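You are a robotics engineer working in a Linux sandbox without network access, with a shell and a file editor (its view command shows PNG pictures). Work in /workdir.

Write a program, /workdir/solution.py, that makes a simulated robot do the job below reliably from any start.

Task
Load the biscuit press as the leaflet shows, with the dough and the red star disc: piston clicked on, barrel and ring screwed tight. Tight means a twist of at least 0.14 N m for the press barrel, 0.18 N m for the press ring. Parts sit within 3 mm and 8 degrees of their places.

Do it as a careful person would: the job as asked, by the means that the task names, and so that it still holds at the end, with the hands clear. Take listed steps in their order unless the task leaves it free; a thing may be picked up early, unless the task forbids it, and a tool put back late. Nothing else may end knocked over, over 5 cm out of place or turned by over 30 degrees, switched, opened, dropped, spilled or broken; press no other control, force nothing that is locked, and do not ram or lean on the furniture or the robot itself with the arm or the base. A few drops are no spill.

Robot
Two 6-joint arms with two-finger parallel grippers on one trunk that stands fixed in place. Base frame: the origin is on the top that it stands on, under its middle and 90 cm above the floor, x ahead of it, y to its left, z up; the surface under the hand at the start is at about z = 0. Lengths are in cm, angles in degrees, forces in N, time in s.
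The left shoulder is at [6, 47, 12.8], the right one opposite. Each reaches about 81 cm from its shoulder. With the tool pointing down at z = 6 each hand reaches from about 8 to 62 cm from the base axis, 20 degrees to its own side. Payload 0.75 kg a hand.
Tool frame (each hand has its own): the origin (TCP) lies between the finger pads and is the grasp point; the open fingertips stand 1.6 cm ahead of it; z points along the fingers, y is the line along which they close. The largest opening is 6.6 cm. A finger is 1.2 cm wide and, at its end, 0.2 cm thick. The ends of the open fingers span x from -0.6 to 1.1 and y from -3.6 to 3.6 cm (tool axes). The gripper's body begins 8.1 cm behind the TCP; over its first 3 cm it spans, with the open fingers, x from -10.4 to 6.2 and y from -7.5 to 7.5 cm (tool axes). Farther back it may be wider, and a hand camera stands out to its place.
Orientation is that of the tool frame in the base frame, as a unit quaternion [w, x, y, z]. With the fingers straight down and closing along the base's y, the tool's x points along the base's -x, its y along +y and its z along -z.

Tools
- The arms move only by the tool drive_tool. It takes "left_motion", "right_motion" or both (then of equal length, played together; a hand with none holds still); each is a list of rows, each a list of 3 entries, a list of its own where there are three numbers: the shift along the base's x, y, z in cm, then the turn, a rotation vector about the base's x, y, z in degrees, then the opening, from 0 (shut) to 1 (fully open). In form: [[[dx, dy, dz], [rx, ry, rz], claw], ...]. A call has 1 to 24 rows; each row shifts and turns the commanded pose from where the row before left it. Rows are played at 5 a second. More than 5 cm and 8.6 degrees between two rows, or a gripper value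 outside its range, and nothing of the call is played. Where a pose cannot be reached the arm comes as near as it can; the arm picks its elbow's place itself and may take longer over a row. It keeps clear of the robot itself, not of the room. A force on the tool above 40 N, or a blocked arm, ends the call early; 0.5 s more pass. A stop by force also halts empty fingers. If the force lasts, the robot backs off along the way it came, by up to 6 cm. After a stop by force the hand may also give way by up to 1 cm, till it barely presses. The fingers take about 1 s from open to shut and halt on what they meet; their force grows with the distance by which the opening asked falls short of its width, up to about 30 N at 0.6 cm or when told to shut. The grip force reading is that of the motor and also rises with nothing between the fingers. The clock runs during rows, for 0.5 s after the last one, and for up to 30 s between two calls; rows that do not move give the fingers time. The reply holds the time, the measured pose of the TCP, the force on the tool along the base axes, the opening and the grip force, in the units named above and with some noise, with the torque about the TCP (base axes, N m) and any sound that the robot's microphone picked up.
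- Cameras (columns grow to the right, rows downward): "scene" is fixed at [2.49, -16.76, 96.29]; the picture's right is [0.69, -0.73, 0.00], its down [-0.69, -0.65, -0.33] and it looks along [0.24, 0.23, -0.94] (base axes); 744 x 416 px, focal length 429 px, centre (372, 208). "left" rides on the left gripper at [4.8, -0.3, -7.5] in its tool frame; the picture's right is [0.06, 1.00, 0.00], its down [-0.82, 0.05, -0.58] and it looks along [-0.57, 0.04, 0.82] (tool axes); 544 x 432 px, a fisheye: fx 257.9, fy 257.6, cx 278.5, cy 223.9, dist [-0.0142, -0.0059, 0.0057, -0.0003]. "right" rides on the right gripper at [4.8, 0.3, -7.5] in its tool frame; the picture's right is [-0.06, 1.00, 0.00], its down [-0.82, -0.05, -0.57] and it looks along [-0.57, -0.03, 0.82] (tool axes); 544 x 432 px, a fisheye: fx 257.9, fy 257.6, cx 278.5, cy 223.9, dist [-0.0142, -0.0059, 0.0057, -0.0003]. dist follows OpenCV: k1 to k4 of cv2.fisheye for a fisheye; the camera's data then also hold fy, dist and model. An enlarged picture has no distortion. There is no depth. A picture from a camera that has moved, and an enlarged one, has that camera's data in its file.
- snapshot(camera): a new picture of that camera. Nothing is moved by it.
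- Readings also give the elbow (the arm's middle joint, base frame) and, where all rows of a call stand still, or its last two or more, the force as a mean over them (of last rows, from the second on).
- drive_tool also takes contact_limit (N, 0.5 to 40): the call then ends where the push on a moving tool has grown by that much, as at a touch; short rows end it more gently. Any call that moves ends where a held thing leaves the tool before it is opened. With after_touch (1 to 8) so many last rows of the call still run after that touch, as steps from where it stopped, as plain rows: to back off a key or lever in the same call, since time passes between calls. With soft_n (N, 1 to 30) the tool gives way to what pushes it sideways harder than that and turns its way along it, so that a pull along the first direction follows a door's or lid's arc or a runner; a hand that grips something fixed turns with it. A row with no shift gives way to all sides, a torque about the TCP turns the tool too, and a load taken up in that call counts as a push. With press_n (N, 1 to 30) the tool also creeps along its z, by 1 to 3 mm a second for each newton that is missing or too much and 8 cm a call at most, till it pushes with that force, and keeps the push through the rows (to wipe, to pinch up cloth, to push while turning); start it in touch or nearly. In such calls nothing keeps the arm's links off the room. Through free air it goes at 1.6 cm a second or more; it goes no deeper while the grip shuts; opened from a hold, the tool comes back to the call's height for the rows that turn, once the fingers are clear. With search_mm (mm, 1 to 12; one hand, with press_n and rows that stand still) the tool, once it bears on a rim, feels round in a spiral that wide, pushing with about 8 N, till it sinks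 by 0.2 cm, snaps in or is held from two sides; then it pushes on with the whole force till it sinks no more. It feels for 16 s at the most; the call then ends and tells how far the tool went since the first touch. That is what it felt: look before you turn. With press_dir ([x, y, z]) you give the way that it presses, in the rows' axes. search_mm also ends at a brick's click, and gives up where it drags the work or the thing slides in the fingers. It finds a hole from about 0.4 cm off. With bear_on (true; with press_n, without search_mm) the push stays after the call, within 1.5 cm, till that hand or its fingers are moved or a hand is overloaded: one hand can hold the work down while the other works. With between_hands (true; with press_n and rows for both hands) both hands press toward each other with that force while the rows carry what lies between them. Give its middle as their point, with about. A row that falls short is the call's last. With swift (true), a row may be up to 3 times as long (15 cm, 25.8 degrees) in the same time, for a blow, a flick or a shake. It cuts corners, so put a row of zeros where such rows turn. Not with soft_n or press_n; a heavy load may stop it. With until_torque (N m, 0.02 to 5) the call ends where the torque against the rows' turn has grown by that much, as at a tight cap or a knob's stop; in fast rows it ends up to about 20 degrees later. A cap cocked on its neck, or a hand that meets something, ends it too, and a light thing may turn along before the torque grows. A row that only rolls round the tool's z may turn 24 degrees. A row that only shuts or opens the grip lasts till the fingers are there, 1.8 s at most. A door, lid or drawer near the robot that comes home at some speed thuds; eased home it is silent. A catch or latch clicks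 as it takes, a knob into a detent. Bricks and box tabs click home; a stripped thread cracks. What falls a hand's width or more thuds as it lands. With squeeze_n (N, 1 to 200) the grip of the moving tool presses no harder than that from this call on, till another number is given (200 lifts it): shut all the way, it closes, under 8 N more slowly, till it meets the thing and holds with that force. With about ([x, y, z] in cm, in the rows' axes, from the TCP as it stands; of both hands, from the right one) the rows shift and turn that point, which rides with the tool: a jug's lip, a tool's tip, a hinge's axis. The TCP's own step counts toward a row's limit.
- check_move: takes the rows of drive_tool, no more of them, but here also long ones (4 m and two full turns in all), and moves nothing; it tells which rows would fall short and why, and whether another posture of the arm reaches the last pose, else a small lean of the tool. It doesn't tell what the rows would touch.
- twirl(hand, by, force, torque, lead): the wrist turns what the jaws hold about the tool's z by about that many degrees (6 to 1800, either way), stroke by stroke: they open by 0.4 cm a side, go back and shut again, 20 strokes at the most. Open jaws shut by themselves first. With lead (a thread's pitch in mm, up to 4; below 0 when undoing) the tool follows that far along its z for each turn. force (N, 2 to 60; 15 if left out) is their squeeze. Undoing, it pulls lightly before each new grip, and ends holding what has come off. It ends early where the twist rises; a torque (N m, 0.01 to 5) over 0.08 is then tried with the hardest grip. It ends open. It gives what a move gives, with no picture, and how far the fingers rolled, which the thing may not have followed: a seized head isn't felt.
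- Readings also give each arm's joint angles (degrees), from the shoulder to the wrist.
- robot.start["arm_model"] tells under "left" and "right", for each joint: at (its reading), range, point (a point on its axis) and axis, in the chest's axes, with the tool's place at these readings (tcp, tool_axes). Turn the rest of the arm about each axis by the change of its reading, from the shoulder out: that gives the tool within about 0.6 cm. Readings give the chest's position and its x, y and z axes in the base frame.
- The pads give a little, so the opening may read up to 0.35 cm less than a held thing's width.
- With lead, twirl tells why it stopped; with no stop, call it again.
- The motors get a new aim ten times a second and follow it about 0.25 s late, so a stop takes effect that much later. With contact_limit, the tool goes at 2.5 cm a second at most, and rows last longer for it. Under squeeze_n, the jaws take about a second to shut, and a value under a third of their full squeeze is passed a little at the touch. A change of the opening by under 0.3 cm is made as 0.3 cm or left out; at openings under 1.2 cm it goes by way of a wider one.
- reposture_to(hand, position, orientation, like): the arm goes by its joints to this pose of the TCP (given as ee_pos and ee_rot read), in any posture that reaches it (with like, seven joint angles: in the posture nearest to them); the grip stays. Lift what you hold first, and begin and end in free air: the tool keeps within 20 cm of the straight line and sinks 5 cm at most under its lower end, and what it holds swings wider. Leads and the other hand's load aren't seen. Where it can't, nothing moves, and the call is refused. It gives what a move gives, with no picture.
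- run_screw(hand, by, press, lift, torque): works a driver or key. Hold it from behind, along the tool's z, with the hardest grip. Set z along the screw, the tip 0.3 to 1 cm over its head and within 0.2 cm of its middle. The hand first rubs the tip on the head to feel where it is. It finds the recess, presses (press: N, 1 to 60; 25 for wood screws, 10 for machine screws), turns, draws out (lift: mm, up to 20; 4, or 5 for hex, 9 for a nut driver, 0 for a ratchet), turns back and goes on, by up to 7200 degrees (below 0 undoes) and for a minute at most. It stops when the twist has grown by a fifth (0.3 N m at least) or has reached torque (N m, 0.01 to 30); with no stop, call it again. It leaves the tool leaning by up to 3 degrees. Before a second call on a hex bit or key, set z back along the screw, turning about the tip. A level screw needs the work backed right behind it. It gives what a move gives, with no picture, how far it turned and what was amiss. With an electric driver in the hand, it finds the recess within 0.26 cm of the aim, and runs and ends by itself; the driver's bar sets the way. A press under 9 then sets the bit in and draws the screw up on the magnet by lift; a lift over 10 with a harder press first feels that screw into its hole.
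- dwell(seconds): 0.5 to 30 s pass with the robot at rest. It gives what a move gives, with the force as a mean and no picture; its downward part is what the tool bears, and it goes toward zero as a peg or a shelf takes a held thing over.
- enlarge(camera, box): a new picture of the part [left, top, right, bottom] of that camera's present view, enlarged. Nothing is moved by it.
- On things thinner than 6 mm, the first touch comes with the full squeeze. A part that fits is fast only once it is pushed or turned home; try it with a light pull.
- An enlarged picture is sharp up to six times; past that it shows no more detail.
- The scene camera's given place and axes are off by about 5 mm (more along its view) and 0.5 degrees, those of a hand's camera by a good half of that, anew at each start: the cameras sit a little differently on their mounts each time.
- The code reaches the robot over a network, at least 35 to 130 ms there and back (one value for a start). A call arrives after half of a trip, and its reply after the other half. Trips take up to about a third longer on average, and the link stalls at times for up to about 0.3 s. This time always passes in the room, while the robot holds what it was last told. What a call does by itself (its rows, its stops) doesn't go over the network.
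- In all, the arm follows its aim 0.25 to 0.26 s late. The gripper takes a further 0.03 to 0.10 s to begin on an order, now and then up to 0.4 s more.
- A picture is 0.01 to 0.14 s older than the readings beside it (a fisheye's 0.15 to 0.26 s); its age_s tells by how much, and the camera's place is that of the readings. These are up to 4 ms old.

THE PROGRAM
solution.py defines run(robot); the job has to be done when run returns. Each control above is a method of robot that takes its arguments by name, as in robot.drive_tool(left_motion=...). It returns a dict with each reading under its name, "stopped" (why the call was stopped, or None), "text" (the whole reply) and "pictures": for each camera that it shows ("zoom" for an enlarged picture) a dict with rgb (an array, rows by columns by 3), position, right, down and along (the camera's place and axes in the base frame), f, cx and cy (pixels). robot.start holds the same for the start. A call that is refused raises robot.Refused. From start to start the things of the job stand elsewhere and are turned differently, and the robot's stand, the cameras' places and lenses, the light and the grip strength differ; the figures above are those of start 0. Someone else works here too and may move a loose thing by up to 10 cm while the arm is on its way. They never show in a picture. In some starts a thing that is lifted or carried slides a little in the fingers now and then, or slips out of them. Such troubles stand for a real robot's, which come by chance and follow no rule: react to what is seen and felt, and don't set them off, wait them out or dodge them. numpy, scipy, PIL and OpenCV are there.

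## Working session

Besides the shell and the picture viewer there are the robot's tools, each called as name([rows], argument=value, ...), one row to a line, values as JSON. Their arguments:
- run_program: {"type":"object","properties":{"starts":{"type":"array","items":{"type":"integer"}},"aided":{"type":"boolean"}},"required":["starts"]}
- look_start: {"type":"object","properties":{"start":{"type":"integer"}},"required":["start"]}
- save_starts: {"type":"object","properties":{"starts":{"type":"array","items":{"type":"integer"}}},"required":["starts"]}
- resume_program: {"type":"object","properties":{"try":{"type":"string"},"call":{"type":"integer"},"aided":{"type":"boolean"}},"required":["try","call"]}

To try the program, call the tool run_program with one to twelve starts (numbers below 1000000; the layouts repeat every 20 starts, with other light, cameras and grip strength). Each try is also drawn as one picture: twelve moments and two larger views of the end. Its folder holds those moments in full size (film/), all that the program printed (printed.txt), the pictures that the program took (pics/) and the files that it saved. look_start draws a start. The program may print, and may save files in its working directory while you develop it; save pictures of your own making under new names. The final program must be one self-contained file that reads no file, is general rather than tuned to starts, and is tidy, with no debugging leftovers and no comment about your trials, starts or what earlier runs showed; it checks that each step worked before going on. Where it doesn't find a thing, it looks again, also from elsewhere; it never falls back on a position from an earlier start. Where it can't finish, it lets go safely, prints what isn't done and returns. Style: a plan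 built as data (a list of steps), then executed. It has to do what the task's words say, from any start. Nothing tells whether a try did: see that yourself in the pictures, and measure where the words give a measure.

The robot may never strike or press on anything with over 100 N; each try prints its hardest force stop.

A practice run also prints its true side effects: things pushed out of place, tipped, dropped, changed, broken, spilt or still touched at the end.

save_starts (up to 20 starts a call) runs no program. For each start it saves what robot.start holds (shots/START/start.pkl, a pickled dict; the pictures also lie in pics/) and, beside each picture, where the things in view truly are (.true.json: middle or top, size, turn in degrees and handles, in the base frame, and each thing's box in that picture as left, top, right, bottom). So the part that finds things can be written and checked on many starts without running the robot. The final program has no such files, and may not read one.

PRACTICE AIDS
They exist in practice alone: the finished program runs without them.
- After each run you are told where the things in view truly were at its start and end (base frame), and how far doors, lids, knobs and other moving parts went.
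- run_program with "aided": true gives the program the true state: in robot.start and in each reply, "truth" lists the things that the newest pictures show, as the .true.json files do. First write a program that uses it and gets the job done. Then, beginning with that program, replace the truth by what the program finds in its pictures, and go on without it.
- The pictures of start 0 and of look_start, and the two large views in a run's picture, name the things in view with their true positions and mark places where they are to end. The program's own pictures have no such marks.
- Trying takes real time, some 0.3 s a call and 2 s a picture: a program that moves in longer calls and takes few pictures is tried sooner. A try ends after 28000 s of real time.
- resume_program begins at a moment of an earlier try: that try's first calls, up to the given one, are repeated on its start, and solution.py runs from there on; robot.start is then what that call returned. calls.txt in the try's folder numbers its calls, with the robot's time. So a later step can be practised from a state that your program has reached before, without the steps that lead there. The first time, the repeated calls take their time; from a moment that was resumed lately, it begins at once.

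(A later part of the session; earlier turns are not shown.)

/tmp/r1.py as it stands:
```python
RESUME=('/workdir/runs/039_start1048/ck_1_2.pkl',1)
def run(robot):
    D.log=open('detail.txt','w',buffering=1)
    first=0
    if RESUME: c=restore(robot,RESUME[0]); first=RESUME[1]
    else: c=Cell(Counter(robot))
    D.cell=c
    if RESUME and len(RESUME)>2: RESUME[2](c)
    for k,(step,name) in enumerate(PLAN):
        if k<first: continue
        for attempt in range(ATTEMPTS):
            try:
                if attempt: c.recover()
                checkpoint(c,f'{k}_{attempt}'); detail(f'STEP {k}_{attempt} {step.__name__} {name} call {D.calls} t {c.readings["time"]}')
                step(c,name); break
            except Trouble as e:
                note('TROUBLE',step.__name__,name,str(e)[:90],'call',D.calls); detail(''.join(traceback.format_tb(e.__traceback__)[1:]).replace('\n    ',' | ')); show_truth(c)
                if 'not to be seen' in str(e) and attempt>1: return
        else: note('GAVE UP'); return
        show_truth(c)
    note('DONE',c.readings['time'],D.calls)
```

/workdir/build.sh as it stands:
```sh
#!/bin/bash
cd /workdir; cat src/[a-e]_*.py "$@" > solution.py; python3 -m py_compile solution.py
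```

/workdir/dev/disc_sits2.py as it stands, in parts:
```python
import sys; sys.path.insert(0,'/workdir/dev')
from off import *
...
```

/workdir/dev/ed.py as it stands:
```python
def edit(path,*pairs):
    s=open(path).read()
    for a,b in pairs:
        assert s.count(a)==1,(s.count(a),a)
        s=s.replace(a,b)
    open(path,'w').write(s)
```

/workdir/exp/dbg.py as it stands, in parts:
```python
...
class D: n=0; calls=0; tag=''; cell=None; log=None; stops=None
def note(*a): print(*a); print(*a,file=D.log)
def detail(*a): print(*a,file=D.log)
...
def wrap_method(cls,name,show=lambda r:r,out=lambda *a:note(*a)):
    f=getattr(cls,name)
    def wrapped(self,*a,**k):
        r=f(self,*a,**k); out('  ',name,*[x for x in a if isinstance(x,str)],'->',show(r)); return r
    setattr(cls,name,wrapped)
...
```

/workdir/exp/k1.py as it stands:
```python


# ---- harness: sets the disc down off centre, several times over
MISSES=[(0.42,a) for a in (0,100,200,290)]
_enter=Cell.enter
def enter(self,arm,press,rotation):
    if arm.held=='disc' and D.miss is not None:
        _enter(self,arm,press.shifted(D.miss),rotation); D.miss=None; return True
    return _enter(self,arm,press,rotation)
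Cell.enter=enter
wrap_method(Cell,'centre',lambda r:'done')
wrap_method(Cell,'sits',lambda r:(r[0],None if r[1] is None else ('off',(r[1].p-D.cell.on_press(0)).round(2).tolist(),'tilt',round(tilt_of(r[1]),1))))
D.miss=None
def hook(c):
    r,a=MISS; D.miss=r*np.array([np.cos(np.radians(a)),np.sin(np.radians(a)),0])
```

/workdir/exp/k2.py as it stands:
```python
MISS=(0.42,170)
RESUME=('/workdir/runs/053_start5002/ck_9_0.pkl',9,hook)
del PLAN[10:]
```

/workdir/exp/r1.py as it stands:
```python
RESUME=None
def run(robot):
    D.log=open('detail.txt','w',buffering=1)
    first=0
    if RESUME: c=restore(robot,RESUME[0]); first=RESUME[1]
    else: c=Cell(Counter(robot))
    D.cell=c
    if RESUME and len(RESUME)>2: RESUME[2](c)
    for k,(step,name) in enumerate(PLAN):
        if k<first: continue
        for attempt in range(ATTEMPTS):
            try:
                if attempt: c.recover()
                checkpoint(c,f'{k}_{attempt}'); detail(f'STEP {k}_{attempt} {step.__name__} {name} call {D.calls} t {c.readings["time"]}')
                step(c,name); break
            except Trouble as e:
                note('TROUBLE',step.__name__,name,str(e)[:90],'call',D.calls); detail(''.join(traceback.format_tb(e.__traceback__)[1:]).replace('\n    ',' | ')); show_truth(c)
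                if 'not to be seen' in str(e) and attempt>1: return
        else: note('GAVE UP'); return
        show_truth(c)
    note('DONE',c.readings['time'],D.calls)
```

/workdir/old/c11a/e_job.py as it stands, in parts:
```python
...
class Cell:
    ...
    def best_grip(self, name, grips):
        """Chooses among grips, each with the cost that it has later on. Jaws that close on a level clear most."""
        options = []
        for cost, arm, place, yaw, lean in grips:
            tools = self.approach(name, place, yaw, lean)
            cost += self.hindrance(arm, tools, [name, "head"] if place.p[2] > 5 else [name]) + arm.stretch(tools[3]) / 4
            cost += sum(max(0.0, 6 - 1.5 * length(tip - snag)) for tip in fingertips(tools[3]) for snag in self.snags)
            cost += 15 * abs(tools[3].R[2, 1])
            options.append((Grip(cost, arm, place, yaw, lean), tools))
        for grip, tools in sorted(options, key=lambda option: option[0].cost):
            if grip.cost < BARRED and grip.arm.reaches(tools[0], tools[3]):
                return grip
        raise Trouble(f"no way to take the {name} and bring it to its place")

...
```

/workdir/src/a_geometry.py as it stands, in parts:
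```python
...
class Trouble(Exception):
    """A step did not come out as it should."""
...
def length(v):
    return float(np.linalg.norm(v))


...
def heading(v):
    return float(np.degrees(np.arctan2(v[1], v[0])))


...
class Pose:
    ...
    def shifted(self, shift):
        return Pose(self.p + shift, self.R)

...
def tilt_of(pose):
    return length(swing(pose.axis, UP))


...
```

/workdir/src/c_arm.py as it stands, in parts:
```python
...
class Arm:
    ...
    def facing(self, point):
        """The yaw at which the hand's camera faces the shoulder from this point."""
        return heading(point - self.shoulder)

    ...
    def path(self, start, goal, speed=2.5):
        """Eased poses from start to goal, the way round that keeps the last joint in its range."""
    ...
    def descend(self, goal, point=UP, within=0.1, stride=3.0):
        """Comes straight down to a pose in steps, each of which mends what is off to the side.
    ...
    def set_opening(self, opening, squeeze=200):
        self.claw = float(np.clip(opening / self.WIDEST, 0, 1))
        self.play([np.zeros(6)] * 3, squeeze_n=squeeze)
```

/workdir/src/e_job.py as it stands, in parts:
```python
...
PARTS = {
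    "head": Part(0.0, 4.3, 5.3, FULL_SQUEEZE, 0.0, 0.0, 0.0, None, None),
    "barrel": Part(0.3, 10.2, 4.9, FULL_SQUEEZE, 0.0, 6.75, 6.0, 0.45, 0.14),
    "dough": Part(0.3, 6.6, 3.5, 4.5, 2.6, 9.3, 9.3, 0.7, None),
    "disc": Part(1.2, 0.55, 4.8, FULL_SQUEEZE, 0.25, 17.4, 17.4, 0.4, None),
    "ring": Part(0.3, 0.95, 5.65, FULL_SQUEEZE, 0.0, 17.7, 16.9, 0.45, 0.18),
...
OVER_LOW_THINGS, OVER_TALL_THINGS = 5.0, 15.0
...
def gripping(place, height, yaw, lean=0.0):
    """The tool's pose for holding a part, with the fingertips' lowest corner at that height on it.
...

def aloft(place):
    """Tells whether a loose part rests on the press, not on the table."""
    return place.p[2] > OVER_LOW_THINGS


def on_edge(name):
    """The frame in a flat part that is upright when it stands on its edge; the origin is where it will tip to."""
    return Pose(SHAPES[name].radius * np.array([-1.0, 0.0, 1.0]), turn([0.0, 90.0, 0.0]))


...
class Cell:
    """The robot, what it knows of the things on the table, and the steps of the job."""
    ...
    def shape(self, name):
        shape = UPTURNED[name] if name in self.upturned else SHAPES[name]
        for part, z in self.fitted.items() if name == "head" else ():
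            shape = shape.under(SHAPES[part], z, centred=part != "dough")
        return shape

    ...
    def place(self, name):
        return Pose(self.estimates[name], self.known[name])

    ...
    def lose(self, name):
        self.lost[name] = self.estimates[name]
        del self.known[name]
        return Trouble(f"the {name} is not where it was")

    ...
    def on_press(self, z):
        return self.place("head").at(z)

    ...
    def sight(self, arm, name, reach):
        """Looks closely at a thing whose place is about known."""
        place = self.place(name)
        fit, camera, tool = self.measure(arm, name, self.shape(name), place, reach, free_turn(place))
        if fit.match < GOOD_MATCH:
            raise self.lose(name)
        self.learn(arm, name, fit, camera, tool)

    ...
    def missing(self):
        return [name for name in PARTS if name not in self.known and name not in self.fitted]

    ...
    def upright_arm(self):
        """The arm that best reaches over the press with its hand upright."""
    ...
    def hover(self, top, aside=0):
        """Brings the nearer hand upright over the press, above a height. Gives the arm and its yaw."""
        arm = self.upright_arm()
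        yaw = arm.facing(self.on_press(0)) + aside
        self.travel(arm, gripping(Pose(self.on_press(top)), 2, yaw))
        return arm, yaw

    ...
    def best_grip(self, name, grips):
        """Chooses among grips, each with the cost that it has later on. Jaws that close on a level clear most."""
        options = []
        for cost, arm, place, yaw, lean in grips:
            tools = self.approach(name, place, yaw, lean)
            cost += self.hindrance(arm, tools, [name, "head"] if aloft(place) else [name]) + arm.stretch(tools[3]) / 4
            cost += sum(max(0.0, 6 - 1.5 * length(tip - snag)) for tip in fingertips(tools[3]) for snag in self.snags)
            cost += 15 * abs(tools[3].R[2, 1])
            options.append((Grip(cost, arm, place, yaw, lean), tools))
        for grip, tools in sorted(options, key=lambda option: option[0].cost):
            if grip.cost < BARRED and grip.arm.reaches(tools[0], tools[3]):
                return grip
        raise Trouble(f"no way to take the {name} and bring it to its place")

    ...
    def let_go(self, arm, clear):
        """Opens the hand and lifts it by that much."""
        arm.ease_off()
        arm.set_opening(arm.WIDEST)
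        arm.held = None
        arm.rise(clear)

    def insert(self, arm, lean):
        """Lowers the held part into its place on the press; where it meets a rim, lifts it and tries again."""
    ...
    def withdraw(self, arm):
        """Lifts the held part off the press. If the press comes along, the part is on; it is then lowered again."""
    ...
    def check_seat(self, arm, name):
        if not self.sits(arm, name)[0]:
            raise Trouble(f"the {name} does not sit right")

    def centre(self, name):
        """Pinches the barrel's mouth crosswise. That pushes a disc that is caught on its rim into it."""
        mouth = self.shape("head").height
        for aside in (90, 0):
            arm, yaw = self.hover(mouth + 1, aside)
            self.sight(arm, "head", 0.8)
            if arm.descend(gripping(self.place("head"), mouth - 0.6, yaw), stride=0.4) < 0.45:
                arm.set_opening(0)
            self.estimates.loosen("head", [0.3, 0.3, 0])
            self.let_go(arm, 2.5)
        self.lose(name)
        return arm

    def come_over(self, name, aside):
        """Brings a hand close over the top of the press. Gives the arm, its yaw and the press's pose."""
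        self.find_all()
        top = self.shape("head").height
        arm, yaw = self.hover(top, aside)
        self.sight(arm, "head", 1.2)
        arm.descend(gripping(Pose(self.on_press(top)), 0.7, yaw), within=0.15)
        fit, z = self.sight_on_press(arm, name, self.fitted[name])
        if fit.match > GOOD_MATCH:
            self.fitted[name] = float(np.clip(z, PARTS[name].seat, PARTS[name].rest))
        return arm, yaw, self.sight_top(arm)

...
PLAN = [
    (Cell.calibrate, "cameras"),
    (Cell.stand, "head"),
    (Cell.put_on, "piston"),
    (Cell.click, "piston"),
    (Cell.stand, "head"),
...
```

```bash
cd /workdir; grep -E "centre|sight|sits|set_opening|descend ->|TRUTH  (disc|head)" runs/054_start5002/detail.txt | cut -c1-150 | tail -62; ls runs/054_start5002/*.jpg | tr '\n' ' '
```

```text
      580 centre.descend r n2 t672 [17.31 -4.82 20.82] lean [-0.34 -0.34] roll 3 N 1.6 T 0.02 w 6.59 g 0
      581 centre.descend r n2 t673 [17.29 -4.84 20.71] lean [-0.35 -0.34] roll 3 N 3.8 T 0.01 w 6.59 g 0
      582 centre.descend r n2 t674 [17.24 -4.87 20.46] lean [ 0.03 -0.07] roll 3 N 3.4 T -0.01 w 6.59 g 0
      583 centre.descend r n2 t675 [17.34 -4.79 20.07] lean [0.15 0.17] roll 3 N 4.0 T -0.03 w 6.59 g 0
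      584 centre.descend r n2 t676 [17.33 -4.79 19.53] lean [0.15 0.16] roll 3 N 3.4 T -0.01 w 6.59 g 0
      585 centre.descend r n1 t677 [17.33 -4.76 19.15] lean [0.06 0.09] roll 3 N 2.2 T 0.01 w 6.59 g 0
      586 centre.descend r n1 t678 [17.31 -4.79 18.81] lean [0.06 0.09] roll 3 N 0.0 T -0.04 w 6.59 g 0
   descend -> -0.18
      587 centre.set_opening r n3 t681 [17.33 -4.82 18.76] lean [-0.01  0.19] roll 3 N 2.7 T 0.02 w 4.88 g 32
      588 let_go.set_opening r n3 t682 [17.37 -4.79 18.75] lean [-0.08  0.28] roll 3 N 1.2 T -0.02 w 6.59 g 0
   centre disc -> done
   [62] sight_on_press mid [17.18 -4.57 18.52] moved [-0.15  0.21  0.31] tilt [ 7.75 -6.05] match 0.91 seen 1.00
   sight_on_press disc -> 17.71 match 0.91 tilt 9.9
   sits disc -> (False, ('off', [-0.26, 0.29, 17.73], 'tilt', 9.9))
  File "solution.py", line 1493, in put_on | return self.check_seat(self.centre(name), name) |        ~~~~~~~~~~~~~~~^^^^^^^^^^^^^^^^^^^^^^^^^
   TRUTH  head [16.8, -4.6, 4.4] yaw 25.0 tilt 0 [0.0, 8.7]
   TRUTH  disc [16.5, -4.5, 18.2] yaw -80.0 tilt 10 [17.2, 19.3]
   [71] sight mid [17.31 -4.75  9.33] moved [-0.02  0.03  0.04] tilt [ 0.05 -0.03] match 0.51 seen 1.00
   [72] sight_on_press mid [17.19 -4.55 18.41] moved [-0.12  0.2   0.2 ] tilt [ 7.75 -6.06] match 0.90 seen 1.00
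   sight_on_press disc -> 17.60 match 0.90 tilt 9.9
   sits disc -> (False, ('off', [-0.23, 0.29, 17.61], 'tilt', 9.9))
   [73] sight mid [17.28 -4.72  9.11] moved [-0.03  0.03 -0.18] tilt [0.14 0.2 ] match 0.79 seen 0.56
      664 centre.descend r n2 t770 [17.34 -4.74 22.44] lean [0.12 0.11] roll -87 N -5.9 T -0.00 w 6.59 g 0
      665 centre.descend r n2 t771 [17.35 -4.71 22.1 ] lean [-0.24  0.05] roll -87 N -7.9 T -0.01 w 6.59 g 0
      666 centre.descend r n2 t772 [17.3  -4.59 21.82] lean [-0.4  -0.16] roll -87 N -5.0 T 0.00 w 6.59 g 0
      667 centre.descend r n2 t773 [17.17 -4.77 21.28] lean [0.13 0.22] roll -87 N -6.4 T -0.05 w 6.59 g 0
      668 centre.descend r n2 t774 [17.28 -4.68 21.13] lean [-0.03 -0.1 ] roll -87 N -4.8 T -0.02 w 6.59 g 0
      669 centre.descend r n2 t775 [17.36 -4.76 20.72] lean [-0.    0.13] roll -87 N -4.3 T -0.03 w 6.59 g 0
      670 centre.descend r n2 t776 [17.39 -4.77 20.28] lean [-0.01  0.02] roll -87 N -5.7 T -0.01 w 6.59 g 0
      671 centre.descend r n2 t778 [17.34 -4.65 19.97] lean [ 0.16 -0.36] roll -87 N -4.4 T 0.00 w 6.59 g 0
      672 centre.descend r n2 t778 [17.28 -4.71 19.59] lean [ 0.31 -0.15] roll -87 N -3.3 T 0.04 w 6.59 g 0
      673 centre.descend r n1 t779 [17.32 -4.76 19.33] lean [-0.13  0.03] roll -87 N -4.5 T -0.00 w 6.59 g 0
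      674 centre.descend r n1 t780 [17.34 -4.72 19.11] lean [-0.16 -0.19] roll -87 N -2.9 T -0.02 w 6.59 g 0
      675 centre.descend r n1 t781 [17.32 -4.71 19.09] lean [-0.17 -0.19] roll -87 N -1.6 T -0.01 w 6.59 g 0
   descend -> 0.10
      676 centre.set_opening r n3 t783 [17.31 -4.74 19.09] lean [-0.15 -0.08] roll -87 N -1.1 T 0.00 w 4.88 g 32
      677 let_go.set_opening r n3 t784 [17.31 -4.73 19.08] lean [-0.29 -0.29] roll -87 N -2.6 T 0.01 w 6.59 g 0
   [74] sight mid [17.34 -4.7   9.11] moved [ 0.02 -0.01 -0.18] tilt [ 0.16 -0.07] match 0.74 seen 0.55
      688 centre.descend r n2 t799 [17.38 -4.67 22.  ] lean [0.12 0.84] roll 3 N -7.2 T 0.01 w 6.59 g 0
      689 centre.descend r n2 t800 [17.28 -4.75 21.58] lean [ 0.29 -0.17] roll 3 N -5.6 T 0.01 w 6.59 g 0
      690 centre.descend r n2 t801 [17.29 -4.74 21.37] lean [ 0.27 -0.33] roll 3 N -4.8 T -0.03 w 6.59 g 0
      691 centre.descend r n2 t802 [17.4  -4.82 21.1 ] lean [-0.21 -0.25] roll 3 N -3.9 T 0.01 w 6.59 g 0
      692 centre.descend r n2 t803 [17.39 -4.75 20.84] lean [-0.22 -0.25] roll 3 N -2.1 T 0.03 w 6.59 g 0
      693 centre.descend r n2 t804 [17.37 -4.8  20.65] lean [-0.12 -0.19] roll 3 N -0.9 T 0.00 w 6.59 g 0
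      694 centre.descend r n2 t805 [17.35 -4.83 20.42] lean [-0.11 -0.03] roll 3 N 0.2 T 0.02 w 6.59 g 0
      695 centre.descend r n2 t806 [17.27 -4.71 20.17] lean [-0.16 -0.35] roll 3 N 2.0 T -0.01 w 6.59 g 0
      696 centre.descend r n2 t808 [17.2  -4.73 19.81] lean [ 0.06 -0.06] roll 3 N 2.2 T -0.06 w 6.59 g 0
      697 centre.descend r n2 t808 [17.28 -4.7  19.61] lean [ 0.07 -0.06] roll 3 N 4.8 T 0.01 w 6.59 g 0
      698 centre.descend r n1 t809 [17.36 -4.81 19.15] lean [0.09 0.11] roll 2 N 3.8 T -0.03 w 6.59 g 0
      699 centre.descend r n1 t810 [17.37 -4.8  19.1 ] lean [0.18 0.17] roll 3 N 5.1 T 0.05 w 6.59 g 0
      700 centre.descend r n1 t811 [17.44 -4.74 18.74] lean [-0.17  0.06] roll 3 N 2.5 T 0.01 w 6.59 g 0
      701 centre.descend r n1 t812 [17.44 -4.75 18.72] lean [-0.33  0.08] roll 3 N 1.5 T 0.01 w 6.59 g 0
      702 centre.descend r n1 t813 [17.3  -4.74 18.52] lean [0.08 0.1 ] roll 3 N 0.4 T 0.02 w 6.59 g 0
   descend -> -0.47
      703 centre.set_opening r n3 t814 [17.35 -4.76 18.52] lean [ 0.32 -0.01] roll 3 N 2.4 T -0.06 w 4.88 g 32
      704 let_go.set_opening r n3 t816 [17.34 -4.76 18.51] lean [ 0.32 -0.01] roll 3 N 0.5 T -0.06 w 6.59 g 0
   centre disc -> done
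   [75] sight_on_press mid [17.31 -4.78 18.2 ] moved [-0.02 -0.04 -0.01] tilt [-1.49 -2.63] match 0.83 seen 1.00
   sight_on_press disc -> 17.39 match 0.83 tilt 3.0
   sits disc -> (True, ('off', [-0.0, -0.0, 17.39], 'tilt', 3.0))
   TRUTH  head [16.7, -4.6, 4.4] yaw 25.0 tilt 0 [0.0, 8.7]
   TRUTH  disc [16.7, -4.6, 17.9] yaw -83.0 tilt 0 [17.4, 18.4]
runs/054_start5002/o047_sight.jpg runs/054_start5002/o048_sight.jpg runs/054_start5002/o049_check_grip.jpg runs/054_start5002/o050_sight.jpg runs/054_start5002/o051_check_grip.jpg runs/054_start5002/o052_sight_top.jpg runs/054_start5002/o053_sight_on_press.jpg runs/054_start5002/o054_shows_underside.jpg runs/054_start5002/o055_confirm.jpg runs/054_start5002/o056_shows_underside.jpg runs/054_start5002/o057_confirm.jpg runs/054_start5002/o058_sight.jpg runs/054_start5002/o059_sight_on_press.jpg runs/054_start5002/o060_sight.jpg runs/054_start5002/o061_sight.jpg runs/054_start5002/o062_sight_on_press.jpg runs/054_start5002/o063_shows_underside.jpg runs/054_start5002/o064_confirm.jpg runs/054_start5002/o065_shows_underside.jpg runs/054_start5002/o066_confirm.jpg runs/054_start5002/o067_shows_underside.jpg runs/054_start5002/o068_confirm.jpg runs/054_start5002/o069_shows_underside.jpg runs/054_start5002/o070_confirm.jpg runs/054_start5002/o071_sight.jpg runs/054_start5002/o072_sight_on_press.jpg runs/054_start5002/o073_sight.jpg runs/054_start5002/o074_sight.jpg runs/054_start5002/o075_sight_on_press.jpg 
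```

```bash
cd /workdir; cat > /tmp/e4.py <<'EOF'
import sys; sys.path.insert(0,'/workdir/dev')
from ed import edit
s=open('/workdir/src/e_job.py').read()
a=s.index('    def centre(self, name):'); b=s.index('    def come_over(')
edit('/workdir/src/e_job.py',(s[a:b],'''    def centre(self, name):
        """Pinches a disc that is caught on the barrel's rim along its slope, which pushes it into the mouth."""
        mouth, slope = self.shape("head").height, heading(self.place(name).axis)
        arm, yaw = self.hover(mouth + 1, (slope - self.upright_arm().facing(self.on_press(0))) % 180 - 90)
        self.sight(arm, "head", 0.8)
        if arm.descend(gripping(self.place("head"), mouth + 0.1, yaw), stride=0.4) < 0.45:
            arm.set_opening(PARTS[name].width)
        self.lose(name)
        self.let_go(arm, 2)
        self.check_seat(arm, name)

'''),("                return self.check_seat(self.centre(name), name)\n","                self.centre(name)\n                return\n"))
EOF
python3 /tmp/e4.py; awk 'length>120' src/*.py; grep -n "def heading" -A4 src/*.py; grep -n "def hand_rotation" -A6 src/*.py;  ./build.sh exp/dbg.py exp/k1.py exp/r1.py exp/k2.py
```

```text
src/a_geometry.py:48:def heading(v):
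src/a_geometry.py-49-    return float(np.degrees(np.arctan2(v[1], v[0])))
src/a_geometry.py-50-
src/a_geometry.py-51-
src/a_geometry.py-52-def circle(radius, z, count):
src/a_geometry.py:110:def hand_rotation(yaw, lean=0.0):
src/a_geometry.py-111-    """Fingers down, turned by yaw; lean tips the hand's body towards its camera's side."""
src/a_geometry.py-112-    return turn(yaw * UP) @ TOOL_DOWN @ turn([0.0, -lean, 0.0])
src/a_geometry.py-113-
src/a_geometry.py-114-
src/a_geometry.py-115-# ------------------------------------------------------------------ shapes
src/a_geometry.py-116-
```

resume_program(try="053_start5002", call=439, aided=true)

```text
start 5002: the program ran to its end; ended at 1187 s after 625 calls; force stops 0; side effects: none; picture: runs/055_start5002/film.png
truly, at the start (base frame, cm): biscuit press head middle [18.0, -4.9, 4.4], turned 51.0 degrees; dough roll middle [24.3, -25.7, 4.3], turned -4.0 degrees; star disc middle [16.0, -23.2, 1.9], turned -90.0 degrees; press piston middle [20.2, 11.9, 1.3], turned 11.0 degrees; press barrel middle [27.3, 17.2, 6.4], turned -70.0 degrees; press ring middle [16.4, 18.1, 1.3], turned -70.0 degrees; biscuit press leaflet middle [50.3, 5.9, 13.3], turned -80.0 degrees; press parts tray middle [22.6, 15.5, 0.6], turned -70.0 degrees; bar disc middle [26.0, -32.8, 1.9], turned -90.0 degrees; press disc tray middle [21.0, -28.0, 0.7], turned -90.0 degrees; flower disc middle [16.0, -32.8, 1.9], turned -90.0 degrees; chopping board middle [55.0, -42.0, 0.7], turned 90.0 degrees
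truly, at the end (base frame, cm): biscuit press head middle [16.8, -4.8, 4.4], turned 26.0 degrees; dough roll middle [16.8, -4.8, 13.2], turned 23.0 degrees; star disc middle [16.8, -4.8, 17.9], turned -138.0 degrees; press barrel middle [16.8, -4.8, 12.0], turned 68.0 degrees; press ring middle [16.4, 18.1, 1.3], turned -70.0 degrees; press parts tray middle [22.6, 15.5, 0.6], turned -70.0 degrees; press disc tray middle [21.0, -28.0, 0.7], turned -90.0 degrees; flower disc middle [16.0, -32.8, 1.9], turned -90.0 degrees; bar disc middle [26.0, -32.8, 1.9], turned -90.0 degrees; biscuit press leaflet middle [50.3, 5.9, 13.3], turned -80.0 degrees
   sits disc -> (False, ('off', [-0.42, 0.2, 17.73], 'tilt', 12.4))
TROUBLE put_on disc the disc does not sit right call 491
   find disc: NOT FOUND at [16.4, -4.5, 18.3] tilt 12
   sits disc -> (False, ('off', [-0.3, 0.34, 17.57], 'tilt', 12.4))
   sits disc -> (False, ('off', [-0.29, 0.22, 17.65], 'tilt', 11.2))
TROUBLE put_on disc the disc does not sit right call 574
   find disc: NOT FOUND at [16.5, -4.5, 18.3] tilt 12
   sits disc -> (False, ('off', [-0.34, 0.26, 17.52], 'tilt', 11.2))
   sits disc -> (False, ('off', [-0.32, 0.21, 17.58], 'tilt', 9.9))
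TROUBLE put_on disc the disc does not sit right call 658
   find disc: NOT FOUND at [16.5, -4.5, 18.3] tilt 11
   sits disc -> (False, ('off', [-0.32, 0.25, 17.52], 'tilt', 10.9))
   sits disc -> (False, ('off', [-0.23, 0.26, 17.66], 'tilt', 11.2))
TROUBLE put_on disc the disc does not sit right call 743
   find disc: NOT FOUND at [16.6, -4.5, 18.3] tilt 12
   sits disc -> (False, ('off', [-0.24, 0.33, 17.58], 'tilt', 11.8))
   sits disc -> (False, ('off', [-0.28, 0.28, 17.58], 'tilt', 11.3))
TROUBLE put_on disc the disc does not sit right call 828
   find disc: NOT FOUND at [16.6, -4.5, 18.3] tilt 12
   sits disc -> (False, ('off', [-0.28, 0.35, 17.56], 'tilt', 12.4))
   sits disc -> (False, ('off', [-0.26, 0.33, 17.57], 'tilt', 11.8))
TROUBLE put_on disc the disc does not sit right call 912
   find disc: NOT FOUND at [16.6, -4.5, 18.3] tilt 12
   sits disc -> (False, ('off', [-0.26, 0.36, 17.58], 'tilt', 12.5))
TROUBLE put_on disc stopped in row 3 (right hand): the held thing left the tool; the commanded pose is now the call 989
   withdraw -> True
   sits disc -> (True, ('off', [0.02, 0.02, 17.41], 'tilt', 0.1))
DONE 1186.6 1064
```

```bash
cd /workdir; cp old/c11a/e_job.py src/e_job.py; cat > /tmp/e5.py <<'EOF'
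import sys; sys.path.insert(0,'/workdir/dev')
from ed import edit
edit('/workdir/src/e_job.py',
 ('''        self.lose(name)
        for _ in range(9):
''','''        self.lose(name)
        if aloft(place) and not self.withdraw(arm):
            self.let_go(arm, 3)
            raise Trouble(f"the {name} does not come off the press")
        for _ in range(9):
'''),
 ('[name, "head"] if place.p[2] > 5 else [name]','[name, "head"] if aloft(place) else [name]'),
 ('''def on_edge(name):''','''def aloft(place):
    """Tells whether a loose part rests on the press, not on the table."""
    return place.p[2] > OVER_LOW_THINGS


def on_edge(name):'''))
EOF
python3 /tmp/e5.py; diff src/e_job.py old/c11a/e_job.py; sed -i "/'centre'/d" exp/k1.py; sed -i 's/MISS=.*/MISS=(0.33,0)/' exp/k2.py; ./build.sh exp/dbg.py exp/k1.py exp/r1.py exp/k2.py; grep -E "best_grip|take\.|withdraw|descend ->|sight|check_grip|TRUTH  disc|TEXT" runs/055_start5002/detail.txt | cut -c1-170 | tail -62 | head -48
```

```text
54,58d53
< def aloft(place):
<     """Tells whether a loose part rests on the press, not on the table."""
<     return place.p[2] > OVER_LOW_THINGS
< 
< 
378c373
<             cost += self.hindrance(arm, tools, [name, "head"] if aloft(place) else [name]) + arm.stretch(tools[3]) / 4
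---
>             cost += self.hindrance(arm, tools, [name, "head"] if place.p[2] > 5 else [name]) + arm.stretch(tools[3]) / 4
458,460d452
<         if aloft(place) and not self.withdraw(arm):
<             self.let_go(arm, 3)
<             raise Trouble(f"the {name} does not come off the press")
   [96] sight mid [17.33 -4.89  9.17] moved [ 0.   -0.04 -0.11] tilt [0.14 0.07] match 0.78 seen 0.58
   descend -> 0.03
   [97] sight_on_press mid [17.12 -4.71 18.37] moved [-0.2   0.15  0.16] tilt [ 6.26 -9.33] match 0.63 seen 1.00
   sight_on_press disc -> 17.56 match 0.63 tilt 11.3
   TRUTH  disc [16.6, -4.5, 18.3] yaw -79.0 tilt 12 [17.0, 19.5]
   [104] sight mid [17.29 -4.86  9.36] moved [-0.02 -0.    0.07] tilt [-0.04 -0.05] match 0.50 seen 1.00
   [105] sight_on_press mid [17.17 -4.62 18.35] moved [-0.15  0.24  0.15] tilt [ 9.44 -7.89] match 0.91 seen 1.00
   sight_on_press disc -> 17.54 match 0.91 tilt 12.4
   [106] sight mid [17.34 -4.91  9.13] moved [ 0.02 -0.05 -0.16] tilt [0.16 0.08] match 0.75 seen 0.62
   descend -> -0.22
   [107] sight_on_press mid [17.13 -4.67 18.36] moved [-0.17  0.19  0.15] tilt [ 6.19 -9.92] match 0.63 seen 1.00
   sight_on_press disc -> 17.55 match 0.63 tilt 11.8
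   TRUTH  disc [16.6, -4.5, 18.3] yaw -80.0 tilt 12 [17.0, 19.5]
   [118] sight mid [17.28 -4.83  9.33] moved [-0.02  0.03  0.04] tilt [-0.02 -0.05] match 0.50 seen 1.00
   [119] sight_on_press mid [17.18 -4.61 18.36] moved [-0.13  0.24  0.16] tilt [ 9.16 -8.32] match 0.91 seen 1.00
   sight_on_press disc -> 17.55 match 0.91 tilt 12.5
   [120] sight mid [17.33 -4.91  9.01] moved [ 0.03 -0.06 -0.28] tilt [0.13 0.04] match 0.74 seen 0.62
   descend -> 0.09
   TEXT 989 ['stopped in row 3 (right hand): the held thing left the tool; the commanded pose is now the measured one']
   TRUTH  disc [16.6, -4.6, 18.3] yaw -80.0 tilt 13 [17.0, 19.6]
   best_grip disc -> right yaw 135 lean 10 cost 13.7
   [121] sight mid [17.09 -4.64 18.39] moved [-0.08 -0.02  0.02] tilt [11.86 -9.79] match 0.85 seen 0.62
      1004 take.move r n3 t1134 [17.51 -5.03 23.74] lean [ 18.32 -16.5 ] roll -70 N -4.6 T 0.02 w 6.59 g 0
      1005 take.descend r n3 t1135 [17.46 -5.05 22.95] lean [ 18.32 -16.5 ] roll -70 N -4.8 T -0.00 w 6.59 g 0
      1006 take.descend r n2 t1136 [17.4  -5.02 22.62] lean [ 18.35 -16.53] roll -71 N -4.1 T 0.02 w 6.59 g 0
      1007 take.descend r n1 t1137 [17.39 -5.02 22.59] lean [ 18.35 -16.58] roll -71 N -1.1 T 0.01 w 6.59 g 0
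      1008 take.descend r n1 t1138 [17.39 -5.02 22.36] lean [ 18.54 -16.63] roll -71 N 0.4 T 0.02 w 6.59 g 0
      1009 take.descend r n1 t1139 [17.37 -5.05 22.27] lean [ 18.65 -16.4 ] roll -71 N 1.9 T -0.01 w 6.59 g 0
      1010 take.descend r n1 t1140 [17.53 -5.   22.22] lean [ 18.6  -16.71] roll -71 N 4.3 T 0.02 w 6.59 g 0
      1011 take.descend r n1 t1140 [17.51 -5.01 22.09] lean [ 18.3  -16.29] roll -71 N 2.1 T -0.01 w 6.59 g 0
   descend -> -0.02
   [122] sight mid [17.03 -4.69 18.4 ] moved [-0.06 -0.05  0.01] tilt [12.08 -9.29] match 0.75 seen 0.71
      1013 take.descend r n2 t1142 [17.52 -4.93 21.89] lean [ 18.44 -16.09] roll -72 N 2.5 T 0.04 w 6.59 g 0
      1014 take.descend r n2 t1143 [17.41 -5.06 21.41] lean [ 18.82 -15.81] roll -72 N 3.5 T -0.03 w 6.59 g 0
      1015 take.descend r n2 t1144 [17.4  -5.01 21.1 ] lean [ 18.86 -15.9 ] roll -72 N 4.4 T 0.05 w 6.59 g 0
      1016 take.descend r n2 t1145 [17.41 -5.05 20.56] lean [ 18.75 -15.85] roll -72 N 2.8 T -0.05 w 6.59 g 0
      1017 take.descend r n1 t1146 [17.45 -4.96 20.29] lean [ 18.62 -16.15] roll -72 N 4.6 T -0.04 w 6.59 g 0
      1018 take.descend r n1 t1146 [17.42 -5.   19.96] lean [ 18.71 -15.78] roll -73 N 4.0 T -0.02 w 6.59 g 0
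      1019 take.descend r n1 t1147 [17.46 -4.98 19.82] lean [ 18.75 -15.71] roll -73 N 2.7 T 0.01 w 6.59 g 0
   descend -> 0.05
      1020 take.set_opening r n3 t1149 [17.47 -4.95 19.72] lean [ 18.53 -15.92] roll -73 N 4.1 T 0.05 w 4.81 g 32
      1021 withdraw.rise r n2 t1150 [17.47 -5.02 19.75] lean [ 18.71 -15.75] roll -73 N 0.3 T 0.07 w 4.81 g 32 foot [16.86 -4.64 17.65]
      1022 withdraw.rise r n2 t1151 [17.36 -5.05 20.18] lean [ 18.84 -15.39] roll -72 N 0.8 T -0.02 w 4.81 g 32 foot [16.74 -4.68 18.09]
      1023 withdraw.rise r n2 t1152 [17.45 -4.98 20.31] lean [ 18.68 -15.54] roll -72 N -1.8 T -0.03 w 4.81 g 31 foot [16.84 -4.6  18.22]
      1024 withdraw.rise r n2 t1153 [17.49 -4.89 20.73] lean [ 18.55 -15.88] roll -72 N -2.6 T -0.00 w 4.81 g 31 foot [16.89 -4.5  18.63]
      1025 withdraw.rise r n1 t1154 [17.49 -4.92 20.79] lean [ 18.59 -15.78] roll -72 N -5.5 T 0.00 w 4.81 g 32 foot [16.89 -4.53 18.69]
      1026 withdraw.rise r n1 t1155 [17.48 -4.89 21.  ] lean [ 18.63 -15.83] roll -71 N -6.8 T 0.02 w 4.81 g 32 foot [16.87 -4.5  18.9 ]
   [123] check_grip mid [17.11 -4.48 19.77] moved [ 0.11 -0.02  0.07] tilt [ 9.46 -8.58] match 0.91 seen 0.90
```

resume_program(try="053_start5002", call=439, aided=true)

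```text
start 5002: the program ran to its end; ended at 564 s after 56 calls; force stops 0; side effects: none; picture: runs/056_start5002/film.png
truly, at the start (base frame, cm): biscuit press head middle [18.0, -4.9, 4.4], turned 51.0 degrees; dough roll middle [24.3, -25.7, 4.3], turned -4.0 degrees; star disc middle [16.0, -23.2, 1.9], turned -90.0 degrees; press piston middle [20.2, 11.9, 1.3], turned 11.0 degrees; press barrel middle [27.3, 17.2, 6.4], turned -70.0 degrees; press ring middle [16.4, 18.1, 1.3], turned -70.0 degrees; biscuit press leaflet middle [50.3, 5.9, 13.3], turned -80.0 degrees; press parts tray middle [22.6, 15.5, 0.6], turned -70.0 degrees; bar disc middle [26.0, -32.8, 1.9], turned -90.0 degrees; press disc tray middle [21.0, -28.0, 0.7], turned -90.0 degrees; flower disc middle [16.0, -32.8, 1.9], turned -90.0 degrees; chopping board middle [55.0, -42.0, 0.7], turned 90.0 degrees
truly, at the end (base frame, cm): biscuit press head middle [16.8, -4.6, 4.4], turned 26.0 degrees; dough roll middle [16.7, -4.6, 13.2], turned 21.0 degrees; star disc middle [16.7, -4.7, 17.9], turned -88.0 degrees; press barrel middle [16.8, -4.7, 12.0], turned 68.0 degrees; press ring middle [16.4, 18.1, 1.3], turned -70.0 degrees; press parts tray middle [22.6, 15.5, 0.6], turned -70.0 degrees; press disc tray middle [21.0, -28.0, 0.7], turned -90.0 degrees; flower disc middle [16.0, -32.8, 1.9], turned -90.0 degrees; bar disc middle [26.0, -32.8, 1.9], turned -90.0 degrees; biscuit press leaflet middle [50.3, 5.9, 13.3], turned -80.0 degrees
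   sits disc -> (True, ('off', [-0.02, -0.12, 17.34], 'tilt', 2.3))
DONE 563.0 495
```

```bash
cd /workdir; cat > exp/k1.py <<'EOF'


# ---- harness: sets the disc down off centre several times over, then takes a seated disc for a caught one
D.misses=[]; D.doubts=0
_enter=Cell.enter
def enter(self,arm,press,rotation):
    if arm.held=='disc' and D.misses:
        r,a=D.misses.pop(0); note('MISS',r,a)
        _enter(self,arm,press.shifted(r*np.array([np.cos(np.radians(a)),np.sin(np.radians(a)),0])),rotation); return True
    return _enter(self,arm,press,rotation)
Cell.enter=enter
_sits=Cell.sits
def sits(self,arm,name):
    ok,pose=_sits(self,arm,name)
    note('   sits',ok,None if pose is None else ((pose.p-self.on_press(0)).round(2).tolist(),'tilt',round(tilt_of(pose),1)))
    if ok and name=='disc' and D.doubts>0: D.doubts-=1; del self.fitted[name]; return False,pose
    return ok,pose
Cell.sits=sits
_fa=Cell.find_all
Cell.find_all=lambda self,but=None: None if self.missing()==['disc'] and but=='disc' and length((self.lost['disc']-self.on_press(0))[:2])<1.5 else _fa(self,but)
wrap_method(Cell,'best_grip',lambda t:'%s yaw %.0f lean %.0f'%(t.arm.side,t.yaw,t.lean))
ATTEMPTS=22
def hook(c): D.misses=list(MISSES); D.doubts=5
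EOF
cat > exp/k2.py <<'EOF'
MISSES=[(0.42,170),(0.45,60),(0.45,280),(0.36,200),(0.5,120),(0.5,330)]
RESUME=('/workdir/runs/053_start5002/ck_9_0.pkl',9,hook)
del PLAN[10:]
EOF
./build.sh exp/dbg.py exp/k1.py exp/r1.py exp/k2.py
```

```text
(no output)
```

resume_program(try="053_start5002", call=439, aided=true)

```text
start 5002: the program ran to its end; ended at 1185 s after 675 calls; force stops 0; side effects: none; picture: runs/057_start5002/film.png
truly, at the start (base frame, cm): biscuit press head middle [18.0, -4.9, 4.4], turned 51.0 degrees; dough roll middle [24.3, -25.7, 4.3], turned -4.0 degrees; star disc middle [16.0, -23.2, 1.9], turned -90.0 degrees; press piston middle [20.2, 11.9, 1.3], turned 11.0 degrees; press barrel middle [27.3, 17.2, 6.4], turned -70.0 degrees; press ring middle [16.4, 18.1, 1.3], turned -70.0 degrees; biscuit press leaflet middle [50.3, 5.9, 13.3], turned -80.0 degrees; press parts tray middle [22.6, 15.5, 0.6], turned -70.0 degrees; bar disc middle [26.0, -32.8, 1.9], turned -90.0 degrees; press disc tray middle [21.0, -28.0, 0.7], turned -90.0 degrees; flower disc middle [16.0, -32.8, 1.9], turned -90.0 degrees; chopping board middle [55.0, -42.0, 0.7], turned 90.0 degrees
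truly, at the end (base frame, cm): biscuit press head middle [16.6, -4.9, 4.4], turned 16.0 degrees; dough roll middle [16.6, -4.8, 13.2], turned 11.0 degrees; star disc middle [16.6, -4.9, 17.9], turned -141.0 degrees; press barrel middle [16.6, -4.9, 12.0], turned 57.0 degrees; press ring middle [16.4, 18.1, 1.3], turned -70.0 degrees; bar disc middle [26.0, -32.8, 1.9], turned -90.0 degrees; flower disc middle [16.0, -32.8, 1.9], turned -90.0 degrees; press disc tray middle [21.0, -28.0, 0.7], turned -90.0 degrees; press parts tray middle [22.6, 15.5, 0.6], turned -70.0 degrees; biscuit press leaflet middle [50.3, 5.9, 13.3], turned -80.0 degrees; chopping board middle [55.0, -42.0, 0.7], turned 90.0 degrees
   best_grip disc -> right yaw 67 lean 0
MISS 0.42 170
   sits False ([-0.26, 0.32, 17.76], 'tilt', 11.3)
TROUBLE put_on disc the disc does not sit right call 489
   sits False ([-0.24, 0.32, 17.69], 'tilt', 11.2)
   best_grip disc -> right yaw 135 lean 10
   withdraw -> True
MISS 0.45 60
   sits False ([0.27, 0.51, 17.78], 'tilt', 16.1)
TROUBLE put_on disc the disc does not sit right call 553
   sits False ([0.28, 0.5, 17.73], 'tilt', 14.9)
   best_grip disc -> right yaw 60 lean 18
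   withdraw -> True
MISS 0.45 280
   sits True ([0.11, -0.36, 17.61], 'tilt', 3.5)
TROUBLE put_on disc the disc does not sit right call 625
   sits False ([0.07, -0.19, 17.42], 'tilt', 5.9)
   best_grip disc -> right yaw 75 lean 25
   withdraw -> True
MISS 0.36 200
   sits False ([-0.38, 0.01, 17.77], 'tilt', 11.0)
TROUBLE put_on disc the disc does not sit right call 712
   sits False ([-0.37, 0.14, 17.56], 'tilt', 9.6)
   best_grip disc -> right yaw 150 lean 0
   withdraw -> True
MISS 0.5 120
   sits False ([-0.27, 0.64, 17.82], 'tilt', 18.6)
TROUBLE put_on disc the disc does not sit right call 783
   sits False ([-0.23, 0.63, 17.75], 'tilt', 18.1)
   best_grip disc -> right yaw 105 lean 31
   withdraw -> True
MISS 0.5 330
   sits False ([0.44, -0.23, 17.7], 'tilt', 12.3)
TROUBLE put_on disc the disc does not sit right call 878
   sits False ([0.47, -0.12, 17.43], 'tilt', 12.3)
   best_grip disc -> right yaw -16 lean 10
   withdraw -> True
TROUBLE put_on disc stopped in row 12 (right hand): the held thing left the tool; the commanded pose is now th call 917
   sits False ([0.65, 0.36, 17.68], 'tilt', 19.7)
   best_grip disc -> right yaw 29 lean 37
   withdraw -> True
   sits True ([-0.01, 0.1, 17.48], 'tilt', 0.1)
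TROUBLE put_on disc the disc does not sit right call 989
TROUBLE put_on disc the head is not where it was call 997
   find head: NOT FOUND at [16.6, -4.9, 4.4] tilt 0 disc: NOT FOUND at [16.6, -4.9, 17.9] tilt 0
TROUBLE put_on disc the head is not to be seen call 1111
```

```bash
cd /workdir
grep -E "^MISS|TRUTH  disc|^   sits|\] sight mid .* 9\.[0-9]+ ?\]|^TROUBLE" runs/057_start5002/detail.txt | cut -c1-130 | sed -n 14,70p
python3 - <<'EOF'
import glob,re,collections,numpy as np
R=collections.defaultdict(list)
for f in sorted(glob.glob('runs/0[3-5]*/detail.txt')):
    if not 35<=int(f.split('/')[1][:3])<=53: continue
    step=None; L=open(f).read().split('\n')
    for i,l in enumerate(L):
        if l.startswith('STEP'): step=l.split()[2:4]
        m=re.match(r'\s+sight_on_press (\w+) -> (\S+) match (\S+) tilt (\S+)',l)
        if m and step and step[0]=='put_on' and float(m[3])>.45:
            k=re.search(r'moved \[(.*?)\]',L[i-1]); R[m[1]].append(np.hypot(*np.array(k[1].split(),float)[:2]))
for k,v in R.items(): print(k,len(v),np.sort(v)[-10:].round(2))
EOF
```

```text
   sits False ([0.28, 0.5, 17.73], 'tilt', 14.9)
   [74] sight mid [17.33 -4.71  9.32] moved [-0.05 -0.01  0.03] tilt [ 0.17 -0.02] match 0.81 seen 1.00
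MISS 0.45 280
   sits True ([0.11, -0.36, 17.61], 'tilt', 3.5)
TROUBLE put_on disc the disc does not sit right call 625
   TRUTH  disc [16.8, -4.9, 18.2] yaw -124.0 tilt 8 [17.2, 19.2]
   [78] sight mid [17.41 -4.73  9.51] moved [ 0.04 -0.03  0.22] tilt [ 0.19 -0.82] match 0.45 seen 1.00
   sits False ([0.07, -0.19, 17.42], 'tilt', 5.9)
   [86] sight mid [17.51 -4.89  9.11] moved [ 0.09  0.   -0.18] tilt [0.09 0.44] match 0.81 seen 1.00
MISS 0.36 200
   sits False ([-0.38, 0.01, 17.77], 'tilt', 11.0)
TROUBLE put_on disc the disc does not sit right call 712
   TRUTH  disc [16.5, -4.7, 18.3] yaw -125.0 tilt 11 [17.1, 19.4]
   [90] sight mid [17.49 -4.88  9.3 ] moved [ 0.02 -0.05  0.01] tilt [-0.37 -0.21] match 0.47 seen 1.00
   sits False ([-0.37, 0.14, 17.56], 'tilt', 9.6)
   [98] sight mid [17.21 -5.05  9.2 ] moved [-0.22 -0.11 -0.09] tilt [0.12 0.33] match 0.78 seen 0.96
MISS 0.5 120
   sits False ([-0.27, 0.64, 17.82], 'tilt', 18.6)
TROUBLE put_on disc the disc does not sit right call 783
   TRUTH  disc [16.4, -4.3, 18.3] yaw 155.0 tilt 19 [16.7, 19.9]
   [102] sight mid [17.37 -4.89  9.28] moved [-0.03  0.03 -0.  ] tilt [-0.12  0.08] match 0.55 seen 1.00
   sits False ([-0.23, 0.63, 17.75], 'tilt', 18.1)
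   [110] sight mid [17.3  -4.98  9.31] moved [-0.07 -0.11  0.02] tilt [-0.1  0.2] match 0.81 seen 0.82
MISS 0.5 330
   sits False ([0.44, -0.23, 17.7], 'tilt', 12.3)
TROUBLE put_on disc the disc does not sit right call 878
   TRUTH  disc [16.9, -5.1, 18.3] yaw 120.0 tilt 14 [17.0, 19.6]
   [114] sight mid [17.35 -4.92  9.51] moved [ 0.   -0.03  0.22] tilt [ 0.07 -0.78] match 0.51 seen 1.00
   sits False ([0.47, -0.12, 17.43], 'tilt', 12.3)
TROUBLE put_on disc stopped in row 12 (right hand): the held thing left the tool; the commanded pose is now th call 917
   TRUTH  disc [17.1, -4.7, 18.3] yaw 171.0 tilt 20 [16.7, 20.0]
   [122] sight mid [17.36 -5.12  9.12] moved [ 0.   -0.02 -0.17] tilt [0.01 0.31] match 0.54 seen 1.00
   sits False ([0.65, 0.36, 17.68], 'tilt', 19.7)
   [130] sight mid [17.38 -5.09  9.28] moved [ 0.02 -0.02 -0.01] tilt [-0.11  0.44] match 0.80 seen 0.56
   sits True ([-0.01, 0.1, 17.48], 'tilt', 0.1)
TROUBLE put_on disc the disc does not sit right call 989
   TRUTH  disc [16.6, -4.9, 17.9] yaw -141.0 tilt 0 [17.4, 18.4]
TROUBLE put_on disc the head is not where it was call 997
   TRUTH  disc [16.6, -4.9, 17.9] yaw -141.0 tilt 0 [17.4, 18.4]
TROUBLE put_on disc the head is not to be seen call 1111
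   TRUTH  disc [16.6, -4.9, 17.9] yaw -141.0 tilt 0 [17.4, 18.4]
piston 40 [0.16 0.18 0.2  0.21 0.22 0.23 0.25 0.26 0.28 0.33]
barrel 38 [0.13 0.13 0.13 0.15 0.16 0.21 0.23 0.25 0.29 0.43]
dough 36 [0.2  0.2  0.21 0.22 0.22 0.22 0.23 0.24 0.25 0.36]
disc 34 [0.09 0.09 0.09 0.1  0.1  0.1  0.13 0.19 0.21 0.26]
ring 31 [0.09 0.09 0.09 0.1  0.1  0.11 0.12 0.13 0.15 0.16]
```

```bash
cd /workdir; cat src/b_zdetect.py
```

```text
# Colours by their lowest and highest brightness, green and blue; all against the table's grey and the last two
# against red.
COLOURS = {
    "red": ([0.6, 0.0, 0.0], [9.0, 0.62, 0.62]),
    "tan": ([0.6, 0.75, 0.48], [9.0, 1.02, 0.89]),
    "pale": ([0.85, 0.88, 0.88], [9.0, 1.2, 1.35]),
    "dark": ([0.0, 0.0, 0.0], [0.82, 9.0, 9.0]),
}
# Where each part shows its colours: (colour, radius, z).
PAINTS = {
    "head": [("dark", 3.6, 1.4), ("pale", 1.4, 7.2)],
    "piston": [("pale", 0.3, 1.8), ("pale", 1.4, 1.8)],
    "barrel": [("dark", 1.2, 12.0), ("pale", 2.38, 12.0)],
    "dough": [("tan", 1.0, 7.8), ("tan", 2.0, 6.0)],
    "disc": [("red", 2.0, 1.0)],
    "ring": [("dark", 2.35, 1.8)],
}
# The same for parts that have fallen on their side.
SIDE_PAINTS = {
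    "piston": [("pale", 2.1, 0.9)],
    "barrel": [("red", 2.5, 2.7)],
    "dough": [("tan", 2.0, 1.2), ("tan", 2.0, 6.6)],
    "ring": [("dark", 2.9, 0.9)],
}


TABLE = np.array([[x, y, 0.0] for x in range(6, 54, 4) for y in range(-44, 45, 4)])


class Survey:
    """A wide picture of the table, made ready for seeking parts in it."""

    STEPS = np.array([[x, y, 0.0] for x in np.arange(-2, 2, 0.2) for y in np.arange(-2, 2, 0.2)])
    STRIDES = np.array([[x, y, 0.0] for x in np.arange(-1.7, 2, 0.67) for y in np.arange(-1.7, 2, 0.67)])

    def __init__(self, camera, blockers):
        self.camera, self.blockers = camera, blockers
        rgb = np.float32(camera.rgb)
        pixels = camera.pixels(TABLE)
        self.in_view = TABLE[camera.inside(pixels)]
        table = camera.sample(rgb, pixels[camera.inside(pixels)][None])[0]
        level = table.max(1)
        rgb /= np.median(table[(np.ptp(table, axis=1) < 0.3 * level) & (level > 0.4 * np.percentile(level, 80))], 0)
        features = np.dstack([rgb.max(2), rgb[..., 1:] / (rgb[..., :1] + 1e-3)])
        self.colours = {name: np.float32(((features >= low) & (features <= high)).all(2))
                        for name, (low, high) in COLOURS.items()}
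        self.tensor = edge_tensor(camera.tones)

    def painted(self, shape, paints, pose, shifts):
        """How well the part's colours show, at each of these shifts from a pose."""
        score = np.ones(len(shifts))
        for colour, radius, z in paints:
            points = circle(radius, z, 16)
            points = pose.outward(points[~shape.hides(points, pose.inward(self.camera.pose.p))])
            if len(points):
                pixels = self.camera.pixels(points + shifts[:, None])
                score *= np.minimum(1.0, 0.1 + 1.3 * self.camera.sample(self.colours[colour], pixels).mean(1))
        return score

    def candidates(self, shape, paints, poses):
        """The two likeliest sightings of a part near any of these poses: (the pose seen, the height assumed)."""
        peaks = []
        for pose in poses:
            if self.painted(shape, paints, pose, self.STRIDES).max() < 0.15:
                continue
            upper = shape if lies(pose) else shape.top(5.1)
            points, _, normals, seen = shown_edges(self.camera, upper, pose, self.blockers, 4)
            if seen > 0.5:
                pixels = self.camera.pixels(points + self.STEPS[:, None])
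                score = edge_agreement(self.camera.sample(self.tensor, pixels), normals).mean(1)
                score *= self.painted(shape, paints, pose, self.STEPS)
                peaks.append((score.max(), pose.shifted(self.STEPS[score.argmax()])))
        found = []
        for _, guess in sorted(peaks, key=lambda peak: -peak[0])[:8]:
            spread = [0.5, 0.5, 0.3] + [free_turn(guess)] * 3
            fit = fit_edges(self.camera, shape, guess, spread, self.blockers, (3, 2, 1, 1))
            found.append((fit.match * self.painted(shape, paints, fit.pose, np.zeros((1, 3)))[0], fit.pose, guess.p[2]))
        return [candidate[1:] for candidate in sorted(found, key=lambda c: -c[0])[:2] if candidate[0] > 0.4]
```

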